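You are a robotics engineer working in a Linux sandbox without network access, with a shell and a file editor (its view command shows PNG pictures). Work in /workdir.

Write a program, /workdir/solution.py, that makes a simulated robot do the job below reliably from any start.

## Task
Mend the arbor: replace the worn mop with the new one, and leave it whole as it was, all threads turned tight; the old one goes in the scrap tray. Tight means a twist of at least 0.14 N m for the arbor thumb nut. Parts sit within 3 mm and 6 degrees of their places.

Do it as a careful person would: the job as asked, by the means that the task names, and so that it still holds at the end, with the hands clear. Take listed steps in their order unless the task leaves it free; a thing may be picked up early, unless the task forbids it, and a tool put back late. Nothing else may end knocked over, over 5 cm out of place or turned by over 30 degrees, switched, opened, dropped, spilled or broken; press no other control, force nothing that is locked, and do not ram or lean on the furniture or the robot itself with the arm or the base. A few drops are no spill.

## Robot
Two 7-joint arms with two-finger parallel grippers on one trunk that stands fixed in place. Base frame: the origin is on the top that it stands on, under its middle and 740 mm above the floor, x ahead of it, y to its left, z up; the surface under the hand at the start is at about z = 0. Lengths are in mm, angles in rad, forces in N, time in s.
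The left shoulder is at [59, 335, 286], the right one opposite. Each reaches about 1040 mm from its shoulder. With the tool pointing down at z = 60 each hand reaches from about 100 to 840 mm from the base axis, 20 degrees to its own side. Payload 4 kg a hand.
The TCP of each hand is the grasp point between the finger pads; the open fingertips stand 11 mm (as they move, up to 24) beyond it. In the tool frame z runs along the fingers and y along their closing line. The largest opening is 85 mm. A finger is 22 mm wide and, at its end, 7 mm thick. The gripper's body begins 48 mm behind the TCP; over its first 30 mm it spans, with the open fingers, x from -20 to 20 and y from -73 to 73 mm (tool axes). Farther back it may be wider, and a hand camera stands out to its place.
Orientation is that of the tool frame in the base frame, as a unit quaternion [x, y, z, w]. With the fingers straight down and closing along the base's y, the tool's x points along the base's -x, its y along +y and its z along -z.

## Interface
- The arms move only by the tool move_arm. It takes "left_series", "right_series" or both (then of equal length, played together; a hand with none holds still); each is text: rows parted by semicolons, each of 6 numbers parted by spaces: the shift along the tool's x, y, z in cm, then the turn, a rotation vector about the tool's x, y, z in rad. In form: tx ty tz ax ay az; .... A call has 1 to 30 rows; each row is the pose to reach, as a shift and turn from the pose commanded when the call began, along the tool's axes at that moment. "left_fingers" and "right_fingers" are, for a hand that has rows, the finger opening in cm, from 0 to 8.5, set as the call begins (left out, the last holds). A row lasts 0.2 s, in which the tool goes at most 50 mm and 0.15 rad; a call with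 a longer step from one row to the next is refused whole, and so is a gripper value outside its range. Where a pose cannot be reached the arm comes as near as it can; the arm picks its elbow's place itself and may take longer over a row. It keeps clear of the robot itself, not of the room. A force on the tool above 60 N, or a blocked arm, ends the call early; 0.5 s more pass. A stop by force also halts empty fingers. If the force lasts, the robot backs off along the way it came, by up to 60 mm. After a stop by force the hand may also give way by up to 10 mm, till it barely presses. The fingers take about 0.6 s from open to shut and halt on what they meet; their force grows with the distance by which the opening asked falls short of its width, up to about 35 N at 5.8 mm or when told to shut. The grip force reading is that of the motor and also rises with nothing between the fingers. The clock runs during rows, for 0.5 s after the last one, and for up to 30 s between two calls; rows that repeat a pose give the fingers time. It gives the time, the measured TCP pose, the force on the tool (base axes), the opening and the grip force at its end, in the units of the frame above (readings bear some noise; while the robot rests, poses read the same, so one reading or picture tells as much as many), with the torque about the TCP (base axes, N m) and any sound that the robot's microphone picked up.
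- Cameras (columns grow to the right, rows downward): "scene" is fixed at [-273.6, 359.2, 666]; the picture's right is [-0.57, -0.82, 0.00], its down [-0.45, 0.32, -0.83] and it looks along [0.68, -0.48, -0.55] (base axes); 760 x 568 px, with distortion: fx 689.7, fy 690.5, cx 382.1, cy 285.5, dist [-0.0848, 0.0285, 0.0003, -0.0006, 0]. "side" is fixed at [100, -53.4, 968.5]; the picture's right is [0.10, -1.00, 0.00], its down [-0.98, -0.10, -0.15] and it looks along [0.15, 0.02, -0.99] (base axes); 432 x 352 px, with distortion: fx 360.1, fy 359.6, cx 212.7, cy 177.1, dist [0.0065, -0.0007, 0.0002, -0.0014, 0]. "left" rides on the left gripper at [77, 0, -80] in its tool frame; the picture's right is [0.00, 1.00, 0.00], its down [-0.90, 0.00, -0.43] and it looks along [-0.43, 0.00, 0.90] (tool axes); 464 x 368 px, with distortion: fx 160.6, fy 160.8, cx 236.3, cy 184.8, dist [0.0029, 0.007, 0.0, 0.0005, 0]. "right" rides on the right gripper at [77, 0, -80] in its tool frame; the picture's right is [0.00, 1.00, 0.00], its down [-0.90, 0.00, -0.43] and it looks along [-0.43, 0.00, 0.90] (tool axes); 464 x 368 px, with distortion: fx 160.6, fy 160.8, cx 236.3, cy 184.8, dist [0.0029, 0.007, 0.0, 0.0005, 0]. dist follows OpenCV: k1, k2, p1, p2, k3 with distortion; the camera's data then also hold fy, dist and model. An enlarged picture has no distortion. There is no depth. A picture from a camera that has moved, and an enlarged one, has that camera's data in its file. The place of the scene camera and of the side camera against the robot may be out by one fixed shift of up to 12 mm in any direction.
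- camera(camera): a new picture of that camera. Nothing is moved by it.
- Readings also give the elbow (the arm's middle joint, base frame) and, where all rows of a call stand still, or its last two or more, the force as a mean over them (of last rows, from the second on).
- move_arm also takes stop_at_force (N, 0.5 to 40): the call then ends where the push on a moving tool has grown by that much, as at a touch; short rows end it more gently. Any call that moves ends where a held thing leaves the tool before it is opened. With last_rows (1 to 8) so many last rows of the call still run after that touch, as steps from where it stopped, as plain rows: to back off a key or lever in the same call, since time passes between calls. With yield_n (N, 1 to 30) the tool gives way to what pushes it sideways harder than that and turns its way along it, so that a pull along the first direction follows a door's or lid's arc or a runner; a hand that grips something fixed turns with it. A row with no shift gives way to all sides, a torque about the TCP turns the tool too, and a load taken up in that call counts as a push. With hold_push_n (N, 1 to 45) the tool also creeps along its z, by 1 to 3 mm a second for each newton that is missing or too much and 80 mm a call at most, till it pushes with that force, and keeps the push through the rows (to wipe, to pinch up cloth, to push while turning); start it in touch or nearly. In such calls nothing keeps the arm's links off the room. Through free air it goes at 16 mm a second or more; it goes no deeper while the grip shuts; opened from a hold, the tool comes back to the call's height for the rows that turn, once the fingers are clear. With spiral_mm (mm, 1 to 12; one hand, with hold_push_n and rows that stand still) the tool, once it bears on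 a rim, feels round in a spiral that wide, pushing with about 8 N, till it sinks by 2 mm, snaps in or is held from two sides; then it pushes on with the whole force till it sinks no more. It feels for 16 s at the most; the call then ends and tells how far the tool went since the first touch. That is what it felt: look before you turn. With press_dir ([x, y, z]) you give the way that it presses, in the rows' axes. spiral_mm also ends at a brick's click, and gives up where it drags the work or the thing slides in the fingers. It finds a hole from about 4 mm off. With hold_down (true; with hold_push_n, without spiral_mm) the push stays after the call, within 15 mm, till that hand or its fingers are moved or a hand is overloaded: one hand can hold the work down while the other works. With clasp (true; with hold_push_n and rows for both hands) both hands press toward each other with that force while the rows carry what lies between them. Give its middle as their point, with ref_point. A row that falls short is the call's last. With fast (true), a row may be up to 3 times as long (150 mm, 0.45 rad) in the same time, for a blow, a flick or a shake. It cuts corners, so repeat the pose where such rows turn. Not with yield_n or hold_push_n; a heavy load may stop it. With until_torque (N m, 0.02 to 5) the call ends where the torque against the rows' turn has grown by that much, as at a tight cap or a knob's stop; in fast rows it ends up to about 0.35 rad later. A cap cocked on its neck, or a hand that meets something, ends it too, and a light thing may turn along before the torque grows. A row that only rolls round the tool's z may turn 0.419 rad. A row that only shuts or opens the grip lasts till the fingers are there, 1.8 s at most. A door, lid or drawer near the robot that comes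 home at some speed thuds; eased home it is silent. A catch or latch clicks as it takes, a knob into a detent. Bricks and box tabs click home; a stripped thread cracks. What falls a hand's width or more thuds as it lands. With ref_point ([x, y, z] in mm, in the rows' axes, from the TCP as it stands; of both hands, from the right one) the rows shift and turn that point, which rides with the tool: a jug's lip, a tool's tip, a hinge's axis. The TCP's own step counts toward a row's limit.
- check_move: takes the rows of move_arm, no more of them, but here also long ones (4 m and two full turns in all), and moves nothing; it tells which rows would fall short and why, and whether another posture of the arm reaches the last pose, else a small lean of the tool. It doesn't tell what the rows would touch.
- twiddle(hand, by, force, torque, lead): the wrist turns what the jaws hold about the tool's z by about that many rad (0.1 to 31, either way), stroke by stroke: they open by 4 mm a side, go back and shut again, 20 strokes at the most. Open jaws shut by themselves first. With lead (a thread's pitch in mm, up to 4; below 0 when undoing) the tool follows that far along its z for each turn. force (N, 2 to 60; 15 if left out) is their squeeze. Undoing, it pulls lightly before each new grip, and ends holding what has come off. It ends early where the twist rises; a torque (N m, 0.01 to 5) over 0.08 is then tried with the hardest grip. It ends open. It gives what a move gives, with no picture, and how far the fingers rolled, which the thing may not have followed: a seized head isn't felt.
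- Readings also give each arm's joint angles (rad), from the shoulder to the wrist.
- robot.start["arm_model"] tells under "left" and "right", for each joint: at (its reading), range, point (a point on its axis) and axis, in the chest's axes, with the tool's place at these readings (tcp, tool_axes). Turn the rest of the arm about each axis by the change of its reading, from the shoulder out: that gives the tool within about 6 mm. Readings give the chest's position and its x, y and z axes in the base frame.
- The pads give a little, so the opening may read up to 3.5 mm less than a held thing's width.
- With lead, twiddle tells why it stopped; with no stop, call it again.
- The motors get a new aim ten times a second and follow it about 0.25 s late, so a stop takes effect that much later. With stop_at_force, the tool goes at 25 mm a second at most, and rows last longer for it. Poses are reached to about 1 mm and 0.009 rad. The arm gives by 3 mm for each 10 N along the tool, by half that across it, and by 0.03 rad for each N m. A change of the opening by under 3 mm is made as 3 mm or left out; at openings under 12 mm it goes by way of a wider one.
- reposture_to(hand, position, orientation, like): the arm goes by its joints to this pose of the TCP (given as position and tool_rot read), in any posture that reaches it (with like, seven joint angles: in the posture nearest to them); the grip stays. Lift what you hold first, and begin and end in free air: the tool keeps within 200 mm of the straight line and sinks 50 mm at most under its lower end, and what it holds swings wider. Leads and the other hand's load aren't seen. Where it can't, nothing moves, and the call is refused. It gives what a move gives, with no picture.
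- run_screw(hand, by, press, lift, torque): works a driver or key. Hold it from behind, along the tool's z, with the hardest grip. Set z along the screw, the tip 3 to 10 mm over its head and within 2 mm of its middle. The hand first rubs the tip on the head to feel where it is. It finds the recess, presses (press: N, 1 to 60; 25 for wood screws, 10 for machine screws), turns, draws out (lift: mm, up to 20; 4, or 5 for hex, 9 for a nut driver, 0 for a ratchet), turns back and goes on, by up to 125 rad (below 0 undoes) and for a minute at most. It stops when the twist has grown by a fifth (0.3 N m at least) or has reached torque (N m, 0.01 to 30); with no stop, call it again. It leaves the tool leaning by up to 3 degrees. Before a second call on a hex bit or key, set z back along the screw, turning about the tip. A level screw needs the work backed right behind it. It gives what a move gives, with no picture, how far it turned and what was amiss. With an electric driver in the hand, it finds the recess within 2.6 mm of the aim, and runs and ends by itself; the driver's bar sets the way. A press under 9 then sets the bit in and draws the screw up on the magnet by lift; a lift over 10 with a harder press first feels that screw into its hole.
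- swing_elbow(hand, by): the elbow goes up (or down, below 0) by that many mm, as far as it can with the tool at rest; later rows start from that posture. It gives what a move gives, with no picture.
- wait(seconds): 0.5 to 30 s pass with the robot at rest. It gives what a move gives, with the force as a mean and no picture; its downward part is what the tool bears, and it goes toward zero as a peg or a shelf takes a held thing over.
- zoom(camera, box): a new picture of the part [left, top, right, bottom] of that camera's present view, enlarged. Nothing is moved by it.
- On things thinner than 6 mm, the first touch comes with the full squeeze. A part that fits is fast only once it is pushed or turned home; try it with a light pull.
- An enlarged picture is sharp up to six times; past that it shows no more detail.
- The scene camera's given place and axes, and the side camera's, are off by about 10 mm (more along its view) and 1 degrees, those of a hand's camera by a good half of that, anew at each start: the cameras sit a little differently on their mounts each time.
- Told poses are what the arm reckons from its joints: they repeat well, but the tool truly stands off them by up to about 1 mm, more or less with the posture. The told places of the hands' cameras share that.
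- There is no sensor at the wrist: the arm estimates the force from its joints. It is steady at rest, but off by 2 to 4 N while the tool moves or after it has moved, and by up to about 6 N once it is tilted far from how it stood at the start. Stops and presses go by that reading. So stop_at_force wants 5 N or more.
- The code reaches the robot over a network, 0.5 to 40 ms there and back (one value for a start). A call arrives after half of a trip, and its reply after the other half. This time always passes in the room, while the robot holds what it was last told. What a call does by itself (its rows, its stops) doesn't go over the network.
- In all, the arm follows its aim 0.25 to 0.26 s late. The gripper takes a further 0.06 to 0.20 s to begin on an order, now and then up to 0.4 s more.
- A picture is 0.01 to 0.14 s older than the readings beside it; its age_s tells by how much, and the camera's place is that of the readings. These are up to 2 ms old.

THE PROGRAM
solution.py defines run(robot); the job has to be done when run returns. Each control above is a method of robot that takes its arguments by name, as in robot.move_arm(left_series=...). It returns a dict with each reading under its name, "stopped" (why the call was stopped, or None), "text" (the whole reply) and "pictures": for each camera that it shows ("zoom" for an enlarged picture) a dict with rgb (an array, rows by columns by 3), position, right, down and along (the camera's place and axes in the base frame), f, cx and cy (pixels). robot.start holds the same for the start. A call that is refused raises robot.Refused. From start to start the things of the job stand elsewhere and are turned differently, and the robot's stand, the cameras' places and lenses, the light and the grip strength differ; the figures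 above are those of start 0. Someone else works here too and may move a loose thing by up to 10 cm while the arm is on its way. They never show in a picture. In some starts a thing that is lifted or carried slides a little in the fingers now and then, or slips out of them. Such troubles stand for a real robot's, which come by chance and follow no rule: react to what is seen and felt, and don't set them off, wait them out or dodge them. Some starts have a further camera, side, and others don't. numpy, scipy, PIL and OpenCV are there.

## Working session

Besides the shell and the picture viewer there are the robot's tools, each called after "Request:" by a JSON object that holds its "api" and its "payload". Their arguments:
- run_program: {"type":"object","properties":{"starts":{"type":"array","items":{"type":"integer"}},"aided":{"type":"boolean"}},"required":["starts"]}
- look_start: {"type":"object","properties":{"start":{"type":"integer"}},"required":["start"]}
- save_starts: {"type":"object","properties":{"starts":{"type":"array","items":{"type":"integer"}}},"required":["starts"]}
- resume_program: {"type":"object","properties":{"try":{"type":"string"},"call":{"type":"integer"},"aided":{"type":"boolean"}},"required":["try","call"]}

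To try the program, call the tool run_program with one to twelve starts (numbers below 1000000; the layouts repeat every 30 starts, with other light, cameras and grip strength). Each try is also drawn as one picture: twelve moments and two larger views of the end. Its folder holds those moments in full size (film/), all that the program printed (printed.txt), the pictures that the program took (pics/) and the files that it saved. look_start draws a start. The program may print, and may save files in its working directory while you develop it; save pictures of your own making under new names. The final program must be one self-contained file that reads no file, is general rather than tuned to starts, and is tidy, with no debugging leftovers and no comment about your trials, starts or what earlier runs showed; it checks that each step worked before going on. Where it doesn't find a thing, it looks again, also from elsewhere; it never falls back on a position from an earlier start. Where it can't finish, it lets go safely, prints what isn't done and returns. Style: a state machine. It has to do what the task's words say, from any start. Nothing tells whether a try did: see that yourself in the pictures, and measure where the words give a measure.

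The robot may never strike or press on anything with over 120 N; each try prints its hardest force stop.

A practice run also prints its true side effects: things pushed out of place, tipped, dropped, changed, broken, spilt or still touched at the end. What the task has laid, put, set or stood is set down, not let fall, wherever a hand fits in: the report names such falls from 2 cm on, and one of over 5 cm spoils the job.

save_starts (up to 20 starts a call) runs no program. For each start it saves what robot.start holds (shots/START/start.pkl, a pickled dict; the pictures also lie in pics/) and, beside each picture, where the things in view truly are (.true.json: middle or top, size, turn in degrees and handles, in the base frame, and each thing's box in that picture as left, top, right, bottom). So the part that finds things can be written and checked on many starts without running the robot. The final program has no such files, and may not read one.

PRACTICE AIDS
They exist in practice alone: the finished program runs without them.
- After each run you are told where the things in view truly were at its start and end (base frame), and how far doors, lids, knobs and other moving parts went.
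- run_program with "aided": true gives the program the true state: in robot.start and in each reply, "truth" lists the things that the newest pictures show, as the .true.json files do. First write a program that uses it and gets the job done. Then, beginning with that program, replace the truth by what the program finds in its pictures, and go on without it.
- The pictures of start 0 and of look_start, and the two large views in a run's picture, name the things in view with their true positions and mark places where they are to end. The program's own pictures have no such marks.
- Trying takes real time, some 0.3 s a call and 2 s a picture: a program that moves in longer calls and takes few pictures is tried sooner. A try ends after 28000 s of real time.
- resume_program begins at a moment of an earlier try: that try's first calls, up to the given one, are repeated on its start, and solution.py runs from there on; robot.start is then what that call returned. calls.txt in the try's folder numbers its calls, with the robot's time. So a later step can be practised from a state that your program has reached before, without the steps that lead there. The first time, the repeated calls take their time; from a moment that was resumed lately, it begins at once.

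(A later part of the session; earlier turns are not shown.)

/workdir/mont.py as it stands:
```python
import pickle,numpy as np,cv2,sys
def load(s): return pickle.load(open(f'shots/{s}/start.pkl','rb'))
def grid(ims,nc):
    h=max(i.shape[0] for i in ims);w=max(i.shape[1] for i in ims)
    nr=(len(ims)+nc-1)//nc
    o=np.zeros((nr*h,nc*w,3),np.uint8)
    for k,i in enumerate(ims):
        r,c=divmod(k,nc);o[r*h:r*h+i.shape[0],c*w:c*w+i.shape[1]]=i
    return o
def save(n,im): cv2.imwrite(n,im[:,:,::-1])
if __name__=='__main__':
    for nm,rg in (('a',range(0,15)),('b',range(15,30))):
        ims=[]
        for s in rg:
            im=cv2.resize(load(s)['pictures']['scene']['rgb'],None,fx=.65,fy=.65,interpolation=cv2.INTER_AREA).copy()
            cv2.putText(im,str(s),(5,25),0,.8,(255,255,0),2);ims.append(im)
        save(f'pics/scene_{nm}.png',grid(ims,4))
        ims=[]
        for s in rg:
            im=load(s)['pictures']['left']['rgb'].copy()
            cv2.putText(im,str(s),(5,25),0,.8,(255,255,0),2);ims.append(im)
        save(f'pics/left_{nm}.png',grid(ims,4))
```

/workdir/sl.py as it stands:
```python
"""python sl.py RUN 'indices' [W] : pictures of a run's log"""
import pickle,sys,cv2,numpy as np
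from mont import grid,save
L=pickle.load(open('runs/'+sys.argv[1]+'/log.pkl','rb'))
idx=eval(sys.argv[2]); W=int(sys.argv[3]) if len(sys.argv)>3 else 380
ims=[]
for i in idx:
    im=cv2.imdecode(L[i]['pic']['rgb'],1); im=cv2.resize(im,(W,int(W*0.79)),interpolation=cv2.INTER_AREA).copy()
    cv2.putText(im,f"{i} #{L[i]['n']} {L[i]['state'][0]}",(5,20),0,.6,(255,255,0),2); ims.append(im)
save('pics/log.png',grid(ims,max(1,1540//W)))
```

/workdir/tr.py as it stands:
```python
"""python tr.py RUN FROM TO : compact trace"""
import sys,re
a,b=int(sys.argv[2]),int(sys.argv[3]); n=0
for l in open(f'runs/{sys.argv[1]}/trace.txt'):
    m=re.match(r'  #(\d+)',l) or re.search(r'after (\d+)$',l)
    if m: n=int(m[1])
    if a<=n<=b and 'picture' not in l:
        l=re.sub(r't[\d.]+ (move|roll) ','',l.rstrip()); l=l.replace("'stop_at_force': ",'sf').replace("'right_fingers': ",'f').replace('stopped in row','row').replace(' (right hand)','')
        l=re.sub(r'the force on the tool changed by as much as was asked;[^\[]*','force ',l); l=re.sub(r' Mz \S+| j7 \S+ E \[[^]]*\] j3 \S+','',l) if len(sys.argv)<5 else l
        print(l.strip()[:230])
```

Request:
{"api": "run_program", "payload": {"starts": [2,6,7,8,10,13], "aided": true}}

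```text
start 2: the program ran to its end; ended at 610 s after 373 calls; force stops 0; side effects: pa nut is still touched; picture: runs/027_start2/film.png
truly, at the start (base frame, mm): polishing arbor middle [199.0, -67.0, 70.0], turned -73.0 degrees; felt wheel middle [199.0, -67.0, 72.0], turned -73.0 degrees; new mop middle [349.0, 147.0, 16.0], turned 134.0 degrees; arbor flange middle [199.0, -67.0, 108.0], turned -73.0 degrees; arbor collar middle [199.0, -67.0, 120.0], turned -73.0 degrees; arbor thumb nut middle [199.0, -67.0, 136.0], turned -73.0 degrees; worn mop middle [199.0, -67.0, 97.0], turned -73.0 degrees; scrap top [316.0, -221.0, 4.0], turned -89.0 degrees; scrap tray middle [316.0, -221.0, 14.0], turned -89.0 degrees; arbor leaflet middle [598.0, -41.0, 133.0], turned -86.0 degrees; mop peg board middle [266.0, 163.0, 10.0], turned -89.0 degrees; stamping block middle [650.0, -570.0, 15.0], turned -82.0 degrees
truly, at the end (base frame, mm): polishing arbor middle [199.0, -67.0, 70.0], turned -72.0 degrees; felt wheel middle [199.0, -67.0, 72.0], turned -72.0 degrees; new mop middle [199.0, -67.0, 97.0], turned 174.0 degrees; arbor flange middle [199.0, -67.0, 108.0], turned -10.0 degrees; arbor collar middle [199.0, -67.0, 120.0], turned -10.0 degrees; arbor thumb nut middle [199.0, -67.0, 143.0], turned 91.0 degrees; worn mop middle [316.0, -221.0, 11.0], turned 134.0 degrees; scrap top [316.0, -221.0, 4.0], turned -89.0 degrees; scrap tray middle [316.0, -221.0, 14.0], turned -89.0 degrees; mop peg board middle [266.0, 163.0, 10.0], turned -89.0 degrees; duster middle [318.0, 449.0, 23.0], its own corners [[354.0, 473.0, 1.0], [297.0, 532.0, 1.0], [340.0, 538.0, 28.0], [269.0, 369.0, 1.0]], 18% lying open; arbor leaflet middle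 [598.0, -41.0, 133.0], turned -86.0 degrees
thumb nut: it slipped out
collar: it slipped out
flange: it slipped out onto the spindle
worn mop: it slipped out
new mop: it slipped out
flange: it slipped out

start 6: the program ran to its end; ended at 497 s after 298 calls; force stops 0; side effects: pa nut is still touched; picture: runs/027_start6/film.png
truly, at the start (base frame, mm): polishing arbor middle [246.0, -4.0, 70.0], turned -94.0 degrees; felt wheel middle [246.0, -4.0, 72.0], turned -94.0 degrees; new mop middle [335.0, 183.0, 12.0], turned 96.0 degrees; arbor flange middle [246.0, -4.0, 108.0], turned -94.0 degrees; arbor collar middle [246.0, -4.0, 120.0], turned -94.0 degrees; arbor thumb nut middle [246.0, -4.0, 136.0], turned -94.0 degrees; worn mop middle [246.0, -4.0, 97.0], turned -94.0 degrees; scrap top [265.0, -163.0, 4.0], turned -86.0 degrees; arbor leaflet middle [572.0, -88.0, 133.0], turned -90.0 degrees; scrap tray middle [265.0, -163.0, 14.0], turned -86.0 degrees; mop peg board middle [232.0, 233.0, 10.0], turned -89.0 degrees
truly, at the end (base frame, mm): polishing arbor middle [246.0, -4.0, 70.0], turned -94.0 degrees; felt wheel middle [246.0, -4.0, 72.0], turned -94.0 degrees; new mop middle [246.0, -4.0, 97.0], turned 132.0 degrees; arbor flange middle [246.0, -4.0, 108.0], turned 76.0 degrees; arbor collar middle [246.0, -4.0, 120.0], turned -93.0 degrees; arbor thumb nut middle [246.0, -4.0, 143.0], turned 107.0 degrees; worn mop middle [265.0, -162.0, 11.0], turned -130.0 degrees; scrap top [265.0, -163.0, 4.0], turned -86.0 degrees; scrap tray middle [265.0, -163.0, 14.0], turned -86.0 degrees; mop peg board middle [232.0, 233.0, 10.0], turned -89.0 degrees; duster middle [268.0, 500.0, 23.0], its own corners [[304.0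, 523.0, 1.0], [247.0, 582.0, 1.0], [290.0, 588.0, 28.0], [219.0, 419.0, 1.0]], 18% lying open; arbor leaflet middle [572.0, -88.0, 133.0], turned -90.0 degrees
thumb nut: it slipped out
flange: it slipped out

start 7: the program ran to its end; ended at 649 s after 378 calls; force stops 0; side effects: none; picture: runs/027_start7/film.png
truly, at the start (base frame, mm): polishing arbor middle [208.0, 18.0, 70.0], turned -58.0 degrees; felt wheel middle [208.0, 18.0, 72.0], turned -58.0 degrees; new mop middle [330.0, 189.0, 13.0], turned 138.0 degrees; arbor flange middle [208.0, 18.0, 108.0], turned -58.0 degrees; arbor collar middle [208.0, 18.0, 120.0], turned -58.0 degrees; arbor thumb nut middle [208.0, 18.0, 136.0], turned -58.0 degrees; worn mop middle [208.0, 18.0, 97.0], turned -58.0 degrees; scrap top [270.0, -175.0, 4.0], turned -92.0 degrees; arbor leaflet middle [541.0, 129.0, 133.0], turned -96.0 degrees; scrap tray middle [270.0, -175.0, 14.0], turned -92.0 degrees; mop peg board middle [227.0, 282.0, 10.0], turned -87.0 degrees
truly, at the end (base frame, mm): polishing arbor middle [208.0, 18.0, 70.0], turned -58.0 degrees; felt wheel middle [208.0, 19.0, 72.0], turned -58.0 degrees; brass spacer middle [208.0, 18.0, 84.0], turned -58.0 degrees; new mop middle [165.0, -100.0, 7.0], turned -85.0 degrees; arbor flange middle [336.0, 36.0, 4.0], turned -147.0 degrees; arbor collar middle [308.0, -30.0, 9.0], turned -22.0 degrees; arbor thumb nut middle [300.0, 97.0, 7.0], turned 7.0 degrees; worn mop middle [271.0, -175.0, 11.0], turned 98.0 degrees; scrap top [270.0, -175.0, 4.0], turned -92.0 degrees; duster middle [268.0, 550.0, 23.0], its own corners [[304.0, 573.0, 1.0], [247.0, 632.0, 1.0], [290.0, 638.0, 28.0], [219.0, 469.0, 1.0]],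 18% lying open; arbor leaflet middle [541.0, 129.0, 133.0], turned -96.0 degrees; scrap tray middle [270.0, -175.0, 14.0], turned -92.0 degrees; mop peg board middle [227.0, 282.0, 10.0], turned -87.0 degrees
thumb nut: it slipped out
collar: it slipped out
worn mop: it slipped out
worn mop: the fingers did not get round it
new mop: it slipped out
new mop: it caught on the spindle
new mop: it caught on the spindle
new mop: it caught on the spindle
new mop: it caught on the spindle
new mop: it caught on the spindle
Not done: the new mop is not on the arbor; the flange is not on the arbor; the collar is not on the arbor; the thumb nut is not on the arbor; the thumb nut has not been turned tight.

start 8: the program ran to its end; ended at 607 s after 383 calls; force stops 0; side effects: pa nut is still touched; pa worn was dropped, not set down; picture: runs/027_start8/film.png
truly, at the start (base frame, mm): polishing arbor middle [367.0, -90.0, 70.0], turned -58.0 degrees; felt wheel middle [367.0, -90.0, 72.0], turned -58.0 degrees; new mop middle [347.0, 138.0, 17.0], turned 13.0 degrees; arbor flange middle [367.0, -90.0, 108.0], turned -58.0 degrees; arbor collar middle [367.0, -90.0, 120.0], turned -58.0 degrees; arbor thumb nut middle [367.0, -90.0, 136.0], turned -58.0 degrees; worn mop middle [367.0, -90.0, 97.0], turned -58.0 degrees; scrap top [317.0, -270.0, 4.0], turned -87.0 degrees; scrap tray middle [317.0, -270.0, 14.0], turned -87.0 degrees; arbor leaflet middle [605.0, -19.0, 133.0], turned -94.0 degrees; mop peg board middle [278.0, 176.0, 10.0], turned -89.0 degrees
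truly, at the end (base frame, mm): polishing arbor middle [367.0, -90.0, 70.0], turned -58.0 degrees; felt wheel middle [367.0, -90.0, 72.0], turned -58.0 degrees; new mop middle [366.0, -89.0, 97.0], turned 27.0 degrees; arbor flange middle [367.0, -90.0, 108.0], turned -65.0 degrees; arbor collar middle [366.0, -90.0, 120.0], turned -44.0 degrees; arbor thumb nut middle [367.0, -90.0, 143.0], turned 64.0 degrees; worn mop middle [319.0, -269.0, 11.0], turned -86.0 degrees; scrap top [317.0, -270.0, 4.0], turned -87.0 degrees; scrap tray middle [317.0, -270.0, 14.0], turned -87.0 degrees; arbor leaflet middle [605.0, -19.0, 133.0], turned -94.0 degrees; mop peg board middle [278.0, 176.0, 10.0], turned -89.0 degrees; duster middle [318.0, 449.0, 23.0], its own corners [[354.0, 473.0, 1.0], [297.0, 532.0, 1.0], [340.0, 538.0, 28.0], [269.0, 369.0, 1.0]], 18% lying open
flange: it slipped out
worn mop: it slipped out
worn mop: not where it was
worn mop: the fingers did not get round it
worn mop: the fingers did not get round it
collar: it slipped out
thumb nut: it slipped out

start 10: the program ran to its end; ended at 648 s after 376 calls; force stops 0; side effects: none; picture: runs/027_start10/film.png
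truly, at the start (base frame, mm): polishing arbor middle [362.0, -22.0, 70.0], turned -121.0 degrees; arbor flange middle [362.0, -22.0, 62.0], turned -121.0 degrees; felt wheel middle [362.0, -22.0, 72.0], turned -121.0 degrees; brass spacer middle [362.0, -22.0, 84.0], turned -121.0 degrees; new mop middle [304.0, 196.0, 17.0], turned 61.0 degrees; arbor flange middle [362.0, -22.0, 108.0], turned -121.0 degrees; arbor collar middle [362.0, -22.0, 120.0], turned -121.0 degrees; arbor thumb nut middle [362.0, -22.0, 136.0], turned -121.0 degrees; worn mop middle [362.0, -22.0, 97.0], turned -121.0 degrees; scrap top [319.0, -194.0, 4.0], turned -96.0 degrees; arbor leaflet middle [572.0, -28.0, 133.0], turned -92.0 degrees; scrap tray middle [319.0, -194.0, 14.0], turned -96.0 degrees; mop peg board middle [281.0, 232.0, 10.0], turned -98.0 degrees
truly, at the end (base frame, mm): polishing arbor middle [362.0, -22.0, 70.0], turned -121.0 degrees; arbor flange middle [363.0, -22.0, 62.0], turned -121.0 degrees; felt wheel middle [363.0, -22.0, 72.0], turned -121.0 degrees; brass spacer middle [363.0, -22.0, 84.0], turned -121.0 degrees; new mop middle [201.0, -27.0, 7.0], turned 130.0 degrees; arbor flange middle [246.0, -72.0, 4.0], turned -142.0 degrees; arbor collar middle [415.0, 85.0, 8.0], turned -138.0 degrees; arbor thumb nut middle [245.0, 28.0, 7.0], turned 48.0 degrees; worn mop middle [320.0, -194.0, 11.0], turned 103.0 degrees; scrap top [319.0, -194.0, 4.0], turned -96.0 degrees; duster middle [318.0, 500.0, 23.0], its own corners [[354.0, 523.0, 1.0], [297.0, 582.0, 1.0], [340.0, 588.0, 28.0], [269.0, 419.0, 1.0]], 18% lying open; arbor leaflet middle [572.0, -28.0, 133.0], turned -92.0 degrees; mop peg board middle [281.0, 232.0, 10.0], turned -98.0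 degrees; scrap tray middle [319.0, -194.0, 14.0], turned -96.0 degrees
thumb nut: it slipped out
worn mop: it slipped out
worn mop: laid down to stand it upright
new mop: it slipped out
new mop: it caught on the spindle
new mop: it caught on the spindle
new mop: it caught on the spindle
new mop: it caught on the spindle
new mop: it caught on the spindle
Not done: the new mop is not on the arbor; the flange is not on the arbor; the collar is not on the arbor; the thumb nut is not on the arbor; the thumb nut has not been turned tight.

start 13: the program ran to its end; ended at 597 s after 344 calls; force stops 0; side effects: pa worn was dropped, not set down; picture: runs/027_start13/film.png
truly, at the start (base frame, mm): polishing arbor middle [233.0, -59.0, 70.0], turned -91.0 degrees; felt wheel middle [233.0, -59.0, 72.0], turned -91.0 degrees; new mop middle [353.0, 116.0, 17.0], turned 50.0 degrees; arbor flange middle [233.0, -59.0, 108.0], turned -91.0 degrees; arbor collar middle [233.0, -59.0, 120.0], turned -91.0 degrees; arbor thumb nut middle [233.0, -59.0, 136.0], turned -91.0 degrees; worn mop middle [233.0, -59.0, 97.0], turned -91.0 degrees; scrap top [315.0, -206.0, 4.0], turned -98.0 degrees; arbor leaflet middle [575.0, -155.0, 133.0], turned -82.0 degrees; mop peg board middle [289.0, 173.0, 10.0], turned -91.0 degrees; scrap tray middle [315.0, -206.0, 14.0], turned -98.0 degrees
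truly, at the end (base frame, mm): polishing arbor middle [233.0, -59.0, 70.0], turned -91.0 degrees; felt wheel middle [232.0, -59.0, 72.0], turned -91.0 degrees; brass spacer middle [232.0, -59.0, 84.0], turned -91.0 degrees; new mop middle [316.0, -201.0, 11.0], turned 50.0 degrees; arbor flange middle [319.0, -78.0, 4.0], turned -126.0 degrees; arbor collar middle [395.0, -5.0, 8.0], turned -123.0 degrees; arbor thumb nut middle [353.0, -60.0, 7.0], turned -70.0 degrees; worn mop middle [276.0, -110.0, 35.0], turned -104.0 degrees; scrap top [315.0, -206.0, 4.0], turned -98.0 degrees; mop peg board middle [289.0, 173.0, 10.0], turned -91.0 degrees; duster middle [318.0, 449.0, 23.0], its own corners [[354.0, 473.0, 1.0], [297.0, 532.0, 1.0], [340.0, 538.0, 28.0], [269.0, 369.0, 1.0]], 18% lying open; scrap tray middle [315.0, -206.0, 14.0], turned -98.0 degrees; arbor leaflet middle [614.0, -156.0, 133.0], turned -88.0 degrees
flange: it slipped out
worn mop: it slipped out
new mop: not in sight
new mop: not in sight
new mop: not in sight
new mop: not in sight
new mop: not in sight
Not done: the new mop is not on the arbor; the flange is not on the arbor; the collar is not on the arbor; the thumb nut is not on the arbor; the thumb nut has not been turned tight.
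```

```bash
cd /workdir; grep -n "PRINT\|^STATE" runs/027_start7/trace.txt | sed -n '18,60p' | tr '\n' ';' | cut -c1-1800; echo; python tr.py 027_start7 268 300 | cut -c1-190
```

```text
161:PRINT collar: it slipped out;162:STATE SEARCH collar after 126;181:STATE LOCATE flange after 139;188:STATE GRASP flange after 143;194:STATE LIFT flange after 148;197:STATE SET_DOWN flange after 150;208:STATE LOCATE worn mop after 158;215:STATE GRASP worn mop after 162;221:STATE LIFT worn mop after 167;224:STATE SET_DOWN worn mop after 169;226:PRINT DROP worn mop at [258.6 -72.  199.6];230:STATE LOST worn mop after 172;236:PRINT worn mop: it slipped out;237:STATE SEARCH worn mop after 175;250:STATE LOCATE worn mop after 184;255:STATE GRASP worn mop after 186;259:PRINT worn mop: the fingers did not get round it;260:STATE LOCATE worn mop after 189;268:STATE GRASP worn mop after 194;274:STATE LIFT worn mop after 199;277:STATE SET_DOWN worn mop after 201;293:STATE SEARCH new mop after 214;306:STATE LOCATE new mop after 223;311:STATE GRASP new mop after 225;317:STATE LIFT new mop after 230;320:STATE FIT_ON new mop after 232;322:PRINT DROP new mop at [234.9  43.5 200.5];326:STATE LOST new mop after 235;332:PRINT new mop: it slipped out;333:STATE SEARCH new mop after 238;352:STATE LOCATE new mop after 251;369:STATE GRASP new mop after 263;375:STATE LIFT new mop after 268;378:STATE FIT_ON new mop after 270;409:PRINT new mop: it caught on the spindle;440:PRINT new mop: it caught on the spindle;471:PRINT new mop: it caught on the spindle;494:PRINT new mop: it caught on the spindle;525:PRINT new mop: it caught on the spindle;526:STATE GIVE_UP new mop after 367;538:PRINT Not done: the new mop is not on the arbor; the flange is not on the arbor; the collar is not on the arbor; the thumb nut is not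 on the arbor; the thumb nut has not been turned tight.;

#268 t483.8 grip {f0.0} [265.3, 82.3, 34.9] yaw -145.7 lean 32.8 F [0.4, -0.5, 3.7] gap 55.6 29.9   [('new', [258.0, 78.0, 23.0], 102.0, 143)]
STATE LIFT new mop after 268
#269  [277.2, 89.3, 55.8] yaw -145.7 lean 32.8 F [0.9, -2.4, 0.0] gap 55.6 29.4   [('new', [270.0, 85.0, 44.0], 102.0, 143)]
#270  [276.9, 89.3, 200.3] yaw -145.7 lean 32.8 F [1.1, 0.2, 1.9] gap 55.6 29.5   [('new', [270.0, 85.0, 188.0], 102.0, 143)]
STATE FIT_ON new mop after 270
#271  [255.0, 64.1, 200.3] yaw -48.5 lean 16.0 F [0.9, 0.7, -0.2] gap 55.6 30.1   [('new', [252.0, 61.0, 186.0], -165.0, 164)]
#272  [233.7, 42.1, 199.8] yaw 42.3 lean 0.1 F [0.6, 0.7, -0.2] gap 55.6 29.4   [('new', [234.0, 42.0, 185.0], -74.0, 176)]
#273  [233.4, 41.9, 194.7] yaw 42.3 lean 0.2 F [-1.6, 2.1, 1.7] gap 55.6 29.8   [('new', [234.0, 42.0, 180.0], -74.0, 176)]
NOTE fits felt wheel 1 [(0.67, 0, 1.41)]
NOTE sight felt wheel [207.84  18.55  72.  ] ([207.76  18.19  78.23] [-0. -0.  1.] 0.67)
NOTE tip [207.79  18.22 140.  ] ([207.95  18.62 140.  ] [-0. -0.  1.] 0.83)
NOTE fits new mop 1 [(0.7, 0, 1.6)]
NOTE sight new mop [233.33  41.76 178.35] ([232.18  40.83 190.02] [-0. -0.  1.] 0.70)
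NOTE held new mop -4.67 ([1.62 0.04 4.68] [ 0. -0. -1.] 0.70)
#277  [209.1, 19.6, 174.4] yaw 42.2 lean 0.2 F [0.8, 2.0, 0.9] gap 55.6 29.7   [('new', [210.0, 20.0, 159.0], -74.0, 176)]
#278  [209.1, 19.8, 162.9] yaw 42.3 lean 0.1 F [0.5, 0.5, 3.5] gap 55.6 30.3   [('new', [210.0, 20.0, 148.0], -74.0, 176)]
#279 {sf8} [208.9, 20.0, 162.4] yaw 42.3 lean 0.1 F [-0.7, 0.9, 1.5] gap 55.6 29.8 STOP row 7: force [('new', [210.0, 20.0, 147.0], -74.0, 176)]
NOTE entered -3.72
#280 t509.5 feel_in {'hold_push_n': 8, 'spiral_mm': 4} [206.8, 18.2, 142.2] yaw 41.9 lean 0.9 F [2.5, 0.0, 2.9] gap 55.6 29.7 STOP row 2: it sank and bears again, or is held from two sides; 
NOTE felt 16.48
#281 {sf10} [206.8, 18.2, 142.2] yaw 41.9 lean 0.9 F [1.3, 0.3, 2.6] gap 55.6 29.7 STOP row 3: force [('new', [208.0, 18.0, 127.0], -74.0, 175)]
#282  [206.8, 18.2, 142.2] yaw 41.9 lean 0.9 F [1.2, 0.2, 2.4] gap 55.6 29.7   [('new', [208.0, 18.0, 127.0], -74.0, 175)]
#283 {sf10} [206.8, 18.1, 142.2] yaw 41.9 lean 0.9 F [-0.1, 0.3, 2.0] gap 55.6 29.5 STOP row 3: force [('new', [208.0, 18.0, 127.0], -74.0, 175)]
#284  [206.8, 18.2, 142.2] yaw 41.9 lean 1.0 F [2.2, -0.8, 1.9] gap 55.6 29.5   [('new', [208.0, 18.0, 127.0], -74.0, 175)]
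#285 {sf10} [206.8, 18.2, 142.3] yaw 41.9 lean 0.9 F [1.3, 0.6, 1.8] gap 55.6 30.1 STOP row 3: force [('new', [208.0, 18.0, 127.0], -74.0, 175)]
#286  [206.8, 18.3, 142.3] yaw 41.9 lean 1.2 F [1.9, -1.9, 2.3] gap 55.6 29.6   [('new', [208.0, 18.0, 127.0], -74.0, 175)]
#287 {sf10} [206.8, 18.3, 142.2] yaw 41.9 lean 1.2 F [1.7, -0.8, 1.4] gap 55.6 30.3 STOP row 3: force [('new', [208.0, 18.0, 127.0], -74.0, 175)]
#288  [206.8, 18.3, 142.2] yaw 41.9 lean 1.2 F [1.4, -0.4, 1.2] gap 55.6 29.8   [('new', [208.0, 18.0, 127.0], -74.0, 175)]
#289 {sf10} [206.8, 18.3, 142.2] yaw 41.9 lean 1.2 F [1.9, 0.0, 0.8] gap 55.6 29.7 STOP row 3: force [('new', [208.0, 18.0, 127.0], -74.0, 175)]
#290  [206.8, 18.3, 142.2] yaw 41.9 lean 1.2 F [1.8, 0.1, 0.6] gap 55.6 29.8   [('new', [208.0, 18.0, 127.0], -74.0, 175)]
NOTE seated 33.52
#291 {sf12} [206.5, 18.7, 166.7] yaw 41.9 lean 1.2 F [0.8, 1.0, 0.1] gap 55.6 29.9   [('new', [207.0, 19.0, 152.0], -74.0, 175)]
PRINT new mop: it caught on the spindle
#292  [206.4, 18.8, 200.5] yaw 41.9 lean 1.2 F [0.5, 1.6, 0.1] gap 55.6 30.1   [('new', [207.0, 19.0, 186.0], -74.0, 175)]
#293  [233.2, 42.4, 199.4] yaw 42.1 lean 0.2 F [-0.2, -0.2, 1.6] gap 55.6 30.0   [('new', [234.0, 43.0, 185.0], -74.0, 175)]
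#294  [233.2, 42.0, 195.2] yaw 42.1 lean 0.2 F [2.4, 1.1, 0.9] gap 55.6 29.2   [('new', [234.0, 42.0, 181.0], -74.0, 175)]
NOTE fits felt wheel 1 [(0.68, 0, 1.44)]
NOTE sight felt wheel [207.79  18.22  72.  ] ([207.78  18.18  78.21] [-0. -0.  1.] 0.68)
NOTE tip [207.81  18.21 140.  ] ([208.02  18.57 140.  ] [-0.  0.  1.] 0.84)
NOTE fits new mop 1 [(0.66, 0, 1.59)]
NOTE sight new mop [232.    40.95 183.51] ([231.58  40.6  191.24] [-0. -0.  1.] 0.66)
NOTE held new mop -0.73 ([1.88 0.06 4.32] [-0. -0. -1.] 0.66)
#298  [209.2, 19.9, 173.2] yaw 42.6 lean 0.4 F [1.5, 1.9, 0.3] gap 55.6 29.7   [('new', [210.0, 20.0, 158.0], -74.0, 175)]
#299  [209.6, 19.9, 162.4] yaw 42.5 lean 0.4 F [0.0, 1.0, 1.5] gap 55.6 29.7   [('new', [210.0, 20.0, 148.0], -74.0, 175)]
#300 {sf8} [209.4, 19.7, 162.3] yaw 42.5 lean 0.3 F [-0.9, 0.1, 1.2] gap 55.6 29.8 STOP row 5: force [('new', [210.0, 20.0, 148.0], -74.0, 175)]
NOTE entered -3.98
```

```bash
cd /workdir; grep "PRINT\|^STATE\|MOVED" runs/027_start10/trace.txt | sed -n '22,50p' | tr '\n' ';' | cut -c1-1800; echo; n=$(grep "STATE FIT_ON" runs/027_start10/trace.txt | tail -1 | awk '{print $NF}'); python tr.py 027_start10 $((n-9)) $((n+10)) | cut -c1-190; echo; echo START 8;  grep "PRINT\|^STATE\|MOVED" runs/027_start8/trace.txt | sed -n '20,50p' | tr '\n' ';' | cut -c1-1800
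```

```text
STATE SET_DOWN flange after 135;STATE LOCATE worn mop after 143;STATE GRASP worn mop after 147;STATE LIFT worn mop after 152;STATE SET_DOWN worn mop after 154;PRINT DROP worn mop at [363.  -90.  200.3];MOVED worn mop [363.0, -90.0, 185.0] -> [360.0, -96.0, 26.0] tilt 54;STATE LOST worn mop after 157;PRINT worn mop: it slipped out;STATE SEARCH worn mop after 160;STATE LOCATE worn mop after 184;STATE GRASP worn mop after 186;STATE LIFT worn mop after 191;STATE STAND_UP worn mop after 193;PRINT worn mop: laid down to stand it upright;STATE LOCATE worn mop after 202;STATE GRASP worn mop after 206;STATE LIFT worn mop after 211;STATE SET_DOWN worn mop after 213;STATE SEARCH new mop after 225;STATE LOCATE new mop after 234;STATE GRASP new mop after 236;STATE LIFT new mop after 241;STATE FIT_ON new mop after 243;PRINT DROP new mop at [359.9  68.3 199.4];MOVED new mop [360.0, 68.0, 183.0] -> [361.0, 69.0, 21.0] tilt 34;STATE LOST new mop after 246;PRINT new mop: it slipped out;STATE SEARCH new mop after 249;

#260 {sf12, f7.2} [361.0, 69.4, 83.8] yaw -116.7 lean 0.1 F [-2.4, 0.9, -0.4] gap 72.0 0.0
#261 {f7.2} [361.0, 69.3, 83.6] yaw -116.7 lean 0.1 F [-2.3, 0.9, -0.4] gap 72.0 0.1
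NOTE fits new mop 1 [(0.58, 0, 1.62), (0.85, 30, 1.62)]
NOTE sight new mop [360.76  68.58  21.15] ([362.21  71.79  26.68] [0.21 0.46 0.87] 0.85)
STATE GRASP new mop after 262
#263  [375.7, 101.7, 83.7] yaw -117.1 lean 29.9 F [-1.9, 0.2, 0.3] gap 72.0 0.2
#264 {sf8} [366.7, 80.3, 44.6] yaw -117.2 lean 30.0 F [-0.2, 0.9, 0.0] gap 72.0 0.1   [('new', [361.0, 69.0, 21.0], 72.0, 34)]
#265 {sf7} [363.7, 74.8, 33.6] yaw -117.2 lean 30.0 F [-0.2, -0.1, 0.3] gap 72.0 0.1   [('new', [361.0, 69.0, 21.0], 72.0, 34)]
#266  [363.8, 74.9, 33.8] yaw -117.2 lean 29.9 F [-0.2, -0.1, 0.3] gap 72.0 0.1   [('new', [361.0, 69.0, 21.0], 72.0, 34)]
#267 t475.4 grip {f0.0} [363.8, 75.0, 33.9] yaw -117.1 lean 29.9 F [-0.2, -0.1, 0.4] gap 55.7 36.0   [('new', [362.0, 69.0, 21.0], 72.0, 34)]
STATE LIFT new mop after 267
#268  [368.7, 86.9, 55.2] yaw -117.1 lean 29.9 F [-0.9, -1.4, -0.1] gap 55.7 36.2   [('new', [367.0, 81.0, 43.0], 72.0, 34)]
#269  [360.0, 73.2, 200.8] yaw -117.1 lean 29.9 F [-1.8, -0.2, 0.9] gap 55.7 35.3   [('new', [358.0, 67.0, 188.0], 72.0, 34)]
STATE FIT_ON new mop after 269
#270  [395.2, -10.2, 199.8] yaw 20.8 lean 0.3 F [-1.8, 1.4, -0.9] gap 55.2 35.8   [('new', [395.0, -10.0, 186.0], -151.0, 5)]
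#271  [395.2, -9.8, 195.2] yaw 20.8 lean 0.2 F [-1.9, 2.0, -1.6] gap 55.2 36.2   [('new', [395.0, -10.0, 181.0], -151.0, 5)]
NOTE fits felt wheel 1 [(0.59, 0, 1.83)]
NOTE sight felt wheel [362.24 -22.32  72.  ] ([362.01 -22.27  78.33] [ 0. -0.  1.] 0.59)
NOTE tip [362.08 -22.24 140.  ] ([361.88 -21.97 140.  ] [ 0. -0.  1.] 0.78)
NOTE fits new mop 1 [(0.71, 0, 1.63)]
NOTE sight new mop [394.77 -10.03 179.53] ([391.66 -11.31 192.01] [-0.  0.  1.] 0.71)
NOTE held new mop -5.48 ([ 3.84 -0.14  3.19] [ 0. -0. -1.] 0.71)
#275  [365.8, -20.4, 172.8] yaw 20.8 lean 0.2 F [-0.1, 0.1, -0.2] gap 55.2 36.1   [('new', [366.0, -20.0, 159.0], -151.0, 6)]
#276  [365.1, -20.4, 161.5] yaw 20.8 lean 0.2 F [-2.5, -0.4, 3.4] gap 55.2 35.9   [('new', [365.0, -20.0, 148.0], -151.0, 5)]
#277 {sf8} [365.3, -20.9, 161.5] yaw 20.7 lean 0.4 F [-1.9, -1.0, 3.3] gap 55.2 35.9 STOP row 5: force [('new', [365.0, -21.0, 148.0], -151.0, 5)]
NOTE entered -4.31
#278 t498.9 feel_in {'hold_push_n': 8, 'spiral_mm': 4} [362.5, -22.7, 141.2] yaw 20.9 lean 0.8 F [-1.8, -0.4, 2.2] gap 55.2 36.0 STOP row 2: it sank and bears again, or is held from two side
NOTE felt 15.99
#279 {sf10} [362.5, -22.6, 141.2] yaw 20.9 lean 0.8 F [-1.5, -0.1, 1.2] gap 55.2 35.8 STOP row 3: force [('new', [362.0, -22.0, 127.0], -151.0, 6)]

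START 8
PRINT flange: it slipped out;STATE SEARCH flange after 139;STATE LOCATE worn mop after 147;STATE GRASP worn mop after 151;STATE LIFT worn mop after 156;STATE SET_DOWN worn mop after 158;PRINT DROP worn mop at [ 317.7 -271.   141.5];MOVED worn mop [318.0, -271.0, 126.0] -> [318.0, -271.0, 11.0] tilt 0;STATE LOST worn mop after 166;PRINT worn mop: it slipped out;STATE SEARCH worn mop after 170;STATE LOCATE worn mop after 178;MOVED worn mop [318.0, -271.0, 11.0] -> [316.0, -241.0, 11.0] tilt 0;PRINT worn mop: not where it was;STATE SEARCH worn mop after 185;STATE LOCATE worn mop after 194;STATE GRASP worn mop after 196;PRINT worn mop: the fingers did not get round it;STATE LOCATE worn mop after 199;STATE GRASP worn mop after 204;PRINT worn mop: the fingers did not get round it;STATE LOCATE worn mop after 207;STATE GRASP worn mop after 212;STATE LIFT worn mop after 217;STATE SET_DOWN worn mop after 219;STATE SEARCH new mop after 231;STATE LOCATE new mop after 240;STATE GRASP new mop after 242;STATE LIFT new mop after 247;STATE FIT_ON new mop after 249;STATE CHECK_SEAT new mop after 261;
```

```bash
cd /workdir; python tr.py 027_start8 168 232 | grep -v "NOTE fits" | cut -c1-200; cat runs/027_start8/printed.txt | head -20
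```

```text
#168 {f8.5} [365.8, -89.6, 199.6] yaw 13.7 lean 0.3 F [1.5, -1.3, 0.9] gap 85.2 0.1
#169 {f8.5} [365.7, -90.0, 199.8] yaw 13.7 lean 0.3 F [1.5, -1.3, 0.8] gap 85.2 0.2
NOTE sight worn mop [366.53 -90.16  97.  ] None
PRINT worn mop: it slipped out
STATE SEARCH worn mop after 170
#171 {f8.5} [299.3, 30.5, 299.8] yaw -0.1 lean 0.2 F [0.1, -2.4, 0.5] gap 85.2 0.0
#172 {f8.5} [299.6, 30.1, 299.5] yaw -0.1 lean 0.2 F [0.1, -2.6, 0.5] gap 85.2 0.0
NOTE blot [ 317.81 -273.34   18.  ] 120.14
#175 {f7.2} [318.0, -274.0, 199.1] yaw -11.6 lean 0.2 F [1.3, 1.1, 2.7] gap 72.4 0.0
#176 {sf12, f7.2} [318.5, -273.1, 72.4] yaw -11.6 lean 0.1 F [-0.2, 0.5, 2.2] gap 72.4 0.1
#177 {f7.2} [318.6, -273.0, 72.6] yaw -11.6 lean 0.2 F [-0.2, 0.5, 2.2] gap 72.4 0.1
NOTE sight worn mop [ 317.81 -273.34   11.  ] ([ 318.66 -271.55   17.44] [0. 0. 1.] 0.89)
STATE LOCATE worn mop after 178
MOVED worn mop [318.0, -271.0, 11.0] -> [316.0, -241.0, 11.0] tilt 0
#179 {f7.2} [319.9, -271.5, 71.1] yaw -11.1 lean 0.2 F [0.9, 0.0, 1.9] gap 72.4 0.0
NOTE sight worn mop [ 319.09 -271.65    9.64] None
#181  [319.6, -270.6, 199.8] yaw -11.1 lean 0.3 F [1.0, -0.9, 0.1] gap 72.4 0.0
#182 {f7.2} [319.5, -271.7, 199.9] yaw -56.5 lean 0.3 F [2.4, -0.4, 0.6] gap 72.4 0.1
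#183 {sf12, f7.2} [319.4, -271.0, 71.6] yaw -56.3 lean 0.3 F [1.8, -0.5, 2.9] gap 72.4 0.0
#184 {f7.2} [319.3, -271.0, 71.5] yaw -56.3 lean 0.3 F [1.7, -0.4, 3.2] gap 72.4 0.1
NOTE sight worn mop [ 319.09 -271.65    9.64] None
PRINT worn mop: not where it was
STATE SEARCH worn mop after 185
#186  [319.0, -271.0, 200.4] yaw -56.5 lean 0.3 F [0.0, 0.5, -0.3] gap 72.4 0.0
#187 {f8.5} [299.1, 30.4, 300.5] yaw -0.1 lean 0.2 F [0.3, -2.2, 1.1] gap 85.2 0.0
#188 {f8.5} [299.4, 29.9, 300.5] yaw -0.2 lean 0.1 F [0.3, -2.3, 1.1] gap 85.2 0.1
NOTE blot [ 315.85 -242.03   18.  ] 90.93
#191 {f7.2} [316.0, -242.2, 199.4] yaw -4.7 lean 0.1 F [0.8, 1.2, 1.9] gap 72.4 0.0
#192 {sf12, f7.2} [316.1, -241.9, 72.2] yaw -5.3 lean 0.2 F [1.1, -2.4, 3.6] gap 72.4 0.0
#193 {f7.2} [316.2, -242.0, 72.5] yaw -5.3 lean 0.1 F [1.1, -2.3, 3.6] gap 72.4 0.1
NOTE sight worn mop [ 315.85 -242.03   11.  ] ([ 316.27 -240.96   17.54] [ 0. -0.  1.] 0.88)
STATE LOCATE worn mop after 194
#195 {f7.2} [317.1, -240.8, 71.9] yaw -4.8 lean 0.1 F [0.6, -3.4, 3.0] gap 72.4 0.1
NOTE sight worn mop [ 316.71 -241.02    9.74] ([ 316.47 -241.05   17.61] [ 0. -0.  1.] 0.89)
STATE GRASP worn mop after 196
#197  [317.1, -240.8, 71.9] yaw -4.8 lean 0.2 F [0.7, -3.5, 3.0] gap 72.4 0.1
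#198 {sf8} [317.1, -240.0, 41.8] yaw -4.6 lean 0.4 F [0.1, -2.0, 0.2] gap 72.4 0.4 STOP row 7: force [('wor', [316.0, -241.0, 11.0], -86.0, 0)]
#199  [317.3, -240.5, 72.1] yaw -5.0 lean 0.2 F [0.6, -1.2, 0.4] gap 72.4 0.2
PRINT worn mop: the fingers did not get round it
STATE LOCATE worn mop after 199
#200  [317.6, -240.3, 200.3] yaw -5.0 lean 0.3 F [0.5, -1.6, -2.1] gap 72.4 0.1
#201 {f7.2} [317.9, -240.5, 199.9] yaw -49.9 lean 0.3 F [1.3, -2.4, 2.3] gap 72.4 0.1
#202 {sf12, f7.2} [317.0, -240.7, 71.5] yaw -49.8 lean 0.2 F [-0.2, -0.5, 1.6] gap 72.4 0.1
#203 {f7.2} [317.0, -240.7, 71.6] yaw -49.8 lean 0.2 F [-0.2, -0.5, 1.5] gap 72.4 0.0
NOTE sight worn mop [ 316.91 -241.11    9.81] ([ 315.77 -241.6    17.59] [ 0. -0.  1.] 0.88)
STATE GRASP worn mop after 204
#205  [316.2, -242.0, 71.5] yaw -49.8 lean 0.2 F [0.0, -1.0, 0.7] gap 72.4 0.1
#206 {sf8} [316.4, -241.3, 42.3] yaw -49.8 lean 0.4 F [1.8, -0.7, 2.9] gap 72.4 0.7 STOP row 7: force [('wor', [316.0, -241.0, 11.0], -86.0, 0)]
#207  [316.1, -242.0, 71.7] yaw -49.8 lean 0.3 F [0.6, -0.4, 0.0] gap 72.4 0.2
PRINT worn mop: the fingers did not get round it
STATE LOCATE worn mop after 207
#208  [315.6, -242.2, 200.5] yaw -50.1 lean 0.3 F [0.2, -2.0, 0.8] gap 72.4 0.1
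#209 {f7.2} [316.6, -242.2, 199.2] yaw -94.9 lean 0.2 F [-0.2, -1.2, 0.9] gap 72.4 0.0
#210 {sf12, f7.2} [316.0, -242.0, 71.4] yaw -94.9 lean 0.3 F [0.2, 0.1, 2.4] gap 72.4 0.1
#211 {f7.2} [316.1, -242.0, 71.6] yaw -94.9 lean 0.3 F [0.2, 0.0, 2.4] gap 72.4 0.0
NOTE sight worn mop [ 316.02 -241.97    9.79] ([ 315.25 -242.08   17.41] [ 0. -0.  1.] 0.90)
STATE GRASP worn mop after 212
#213  [315.1, -241.9, 71.5] yaw -94.9 lean 0.3 F [0.4, 0.1, 3.2] gap 72.4 0.0
#214 {sf8} [315.8, -242.7, 35.9] yaw -94.9 lean 0.3 F [-0.8, 1.1, 1.7] gap 72.4 0.1   [('wor', [316.0, -241.0, 11.0], -86.0, 0)]
#215 {sf7} [315.2, -242.6, 24.4] yaw -94.9 lean 0.3 F [1.2, -1.0, 1.1] gap 72.4 0.2   [('wor', [316.0, -241.0, 11.0], -86.0, 0)]
#216  [315.4, -242.6, 24.6] yaw -94.9 lean 0.3 F [1.2, -0.9, 1.1] gap 72.4 0.1   [('wor', [316.0, -241.0, 11.0], -86.0, 0)]
#217 t376.7 grip {f0.0} [315.5, -242.6, 24.6] yaw -95.4 lean 0.3 F [1.6, -0.2, 0.9] gap 54.8 39.4   [('wor', [316.0, -241.0, 11.0], -86.0, 0)]
STATE LIFT worn mop after 217
#218  [315.3, -242.7, 50.0] yaw -95.4 lean 0.3 F [1.6, -0.7, -1.3] gap 54.8 39.6   [('wor', [316.0, -241.0, 36.0], -86.0, 0)]
#219  [315.1, -242.4, 200.5] yaw -95.3 lean 0.3 F [1.5, -0.7, -2.2] gap 54.8 39.8   [('wor', [316.0, -241.0, 187.0], -85.0, 1)]
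STATE SET_DOWN worn mop after 219
#220  [362.5, -269.4, 199.7] yaw -13.1 lean 0.4 F [0.4, -0.7, 2.0] gap 54.8 40.0   [('wor', [362.0, -269.0, 186.0], -3.0, 1)]
#221  [363.0, -269.6, 199.5] yaw -13.2 lean 0.4 F [0.6, -1.1, 2.2] gap 54.8 40.1   [('wor', [362.0, -269.0, 186.0], -3.0, 1)]
#224  [318.2, -271.2, 200.5] yaw -95.9 lean 0.2 F [2.6, 0.6, 0.7] gap 54.8 39.8   [('wor', [319.0, -270.0, 187.0], -86.0, 0)]
#225 {sf12} [317.1, -270.8, 117.2] yaw -96.3 lean 0.3 F [1.5, -1.1, 2.7] gap 54.8 39.7   [('wor', [318.0, -269.0, 104.0], -87.0, 0)]
#226 {sf12} [316.8, -270.7, 40.2] yaw -96.5 lean 0.2 F [1.2, -0.3, 2.7] gap 54.8 40.1   [('wor', [318.0, -269.0, 26.0], -87.0, 0)]
#227  [317.0, -270.6, 40.5] yaw -96.5 lean 0.2 F [1.1, -0.3, 2.6] gap 54.8 39.9   [('wor', [318.0, -269.0, 27.0], -87.0, 0)]
#228 {sf5} [317.7, -270.6, 25.0] yaw -96.3 lean 0.1 F [0.0, -1.7, 0.3] gap 54.8 39.3 STOP row 19: force [('wor', [319.0, -269.0, 11.0], -86.0, 0)]
#229 t401.0 grip {f7.2} [317.7, -270.6, 24.9] yaw -96.3 lean 0.1 F [-0.2, -1.8, 0.1] gap 72.4 0.0   [('wor', [319.0, -269.0, 11.0], -86.0, 0)]
#230  [317.4, -271.4, 65.1] yaw -96.3 lean 0.1 F [1.9, 1.0, -0.4] gap 72.4 0.1
NOTE sight worn mop [ 317.71 -271.23   11.  ] ([ 317.6  -269.91   17.56] [-0. -0.  1.] 0.90)
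STATE SEARCH new mop after 231
#232  [317.7, -271.5, 200.9] yaw -96.3 lean 0.3 F [1.1, -1.7, -1.0] gap 72.4 0.0
flange: it slipped out
worn mop: it slipped out
worn mop: not where it was
worn mop: the fingers did not get round it
worn mop: the fingers did not get round it
collar: it slipped out
thumb nut: it slipped out
```

```bash
cd /workdir; grep "PRINT\|^STATE\|MOVED" runs/027_start13/trace.txt | sed -n '20,40p' | tr '\n' ';' | cut -c1-900; echo; n=$(grep "STATE SEARCH worn" runs/027_start13/trace.txt | head -1 | awk '{print $NF}'); awk -v n=$n '/^STATE SEARCH worn/{f=1} f&&c++<45' runs/027_start13/trace.txt | grep "NOTE\|picture\|STOP" | cut -c1-180; python sl.py 027_start13 '[22,23,24,25,26,27,28,29]'
```

```text
PRINT flange: it slipped out;STATE SEARCH flange after 136;STATE LOCATE worn mop after 144;STATE GRASP worn mop after 149;STATE LIFT worn mop after 154;STATE SET_DOWN worn mop after 156;PRINT DROP worn mop at [ 277.  -109.7  199.9];MOVED worn mop [276.0, -110.0, 185.0] -> [276.0, -110.0, 35.0] tilt 0;STATE LOST worn mop after 159;PRINT worn mop: it slipped out;STATE SEARCH worn mop after 162;STATE LOCATE worn mop after 187;STATE GRASP worn mop after 189;STATE LIFT worn mop after 194;STATE SET_DOWN worn mop after 196;STATE SEARCH new mop after 208;MOVED arbor leaflet [575.0, -155.0, 133.0] -82.0 -> [586.0, -156.0, 133.0] -84.0;MOVED arbor leaflet [587.0, -156.0, 133.0] -84.0 -> [592.0, -154.0, 133.0] -83.0;PRINT new mop: not in sight;MOVED arbor leaflet [593.0, -154.0, 133.0] -83.0 -> [603.0, -155.0, 133.0] -85.0;PRINT new mop: not in sight;

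  #165 picture 22 [0, 0, 260, 210]
  #166 picture 23 [204, 0, 464, 210]
    NOTE blot [ 280.61 -120.56   18.  ] 8.02
  #171 picture 24 [177, 156, 287, 243]
    NOTE fits worn mop 1 [(0.27, 0, 0.94)]
    NOTE sight worn mop [ 280.61 -120.56   11.  ] None
  #176 picture 25 [177, 156, 288, 244]
    NOTE fits worn mop 1 [(0.2, 0, 1.13), (0.28, 92, 1.16)]
    NOTE sight worn mop [ 280.61 -120.56   11.  ] None
    NOTE blot [347.13 102.49  18.  ] 98.70
  #182 picture 26 [177, 155, 288, 243]
    NOTE fits worn mop 1 [(0.88, 0, 1.22)]
    NOTE sight worn mop [347.13 102.49  11.  ] ([353.79 116.58  24.34] [-0. -0.  1.] 0.88)
  #187 picture 27 [177, 155, 287, 243]
    NOTE fits worn mop 1 [(0.86, 0, 1.18)]
    NOTE sight worn mop [354.01 116.6   17.  ] ([353.57 116.45  24.18] [-0. -0.  1.] 0.86)
  #189 picture 28 [178, 156, 288, 243]
    NOTE fits worn mop 1 [(0.87, 0, 1.17)]
    NOTE sight worn mop [353.68 116.44  17.  ] ([353.65 116.33  24.39] [-0. -0.  1.] 0.87)
```

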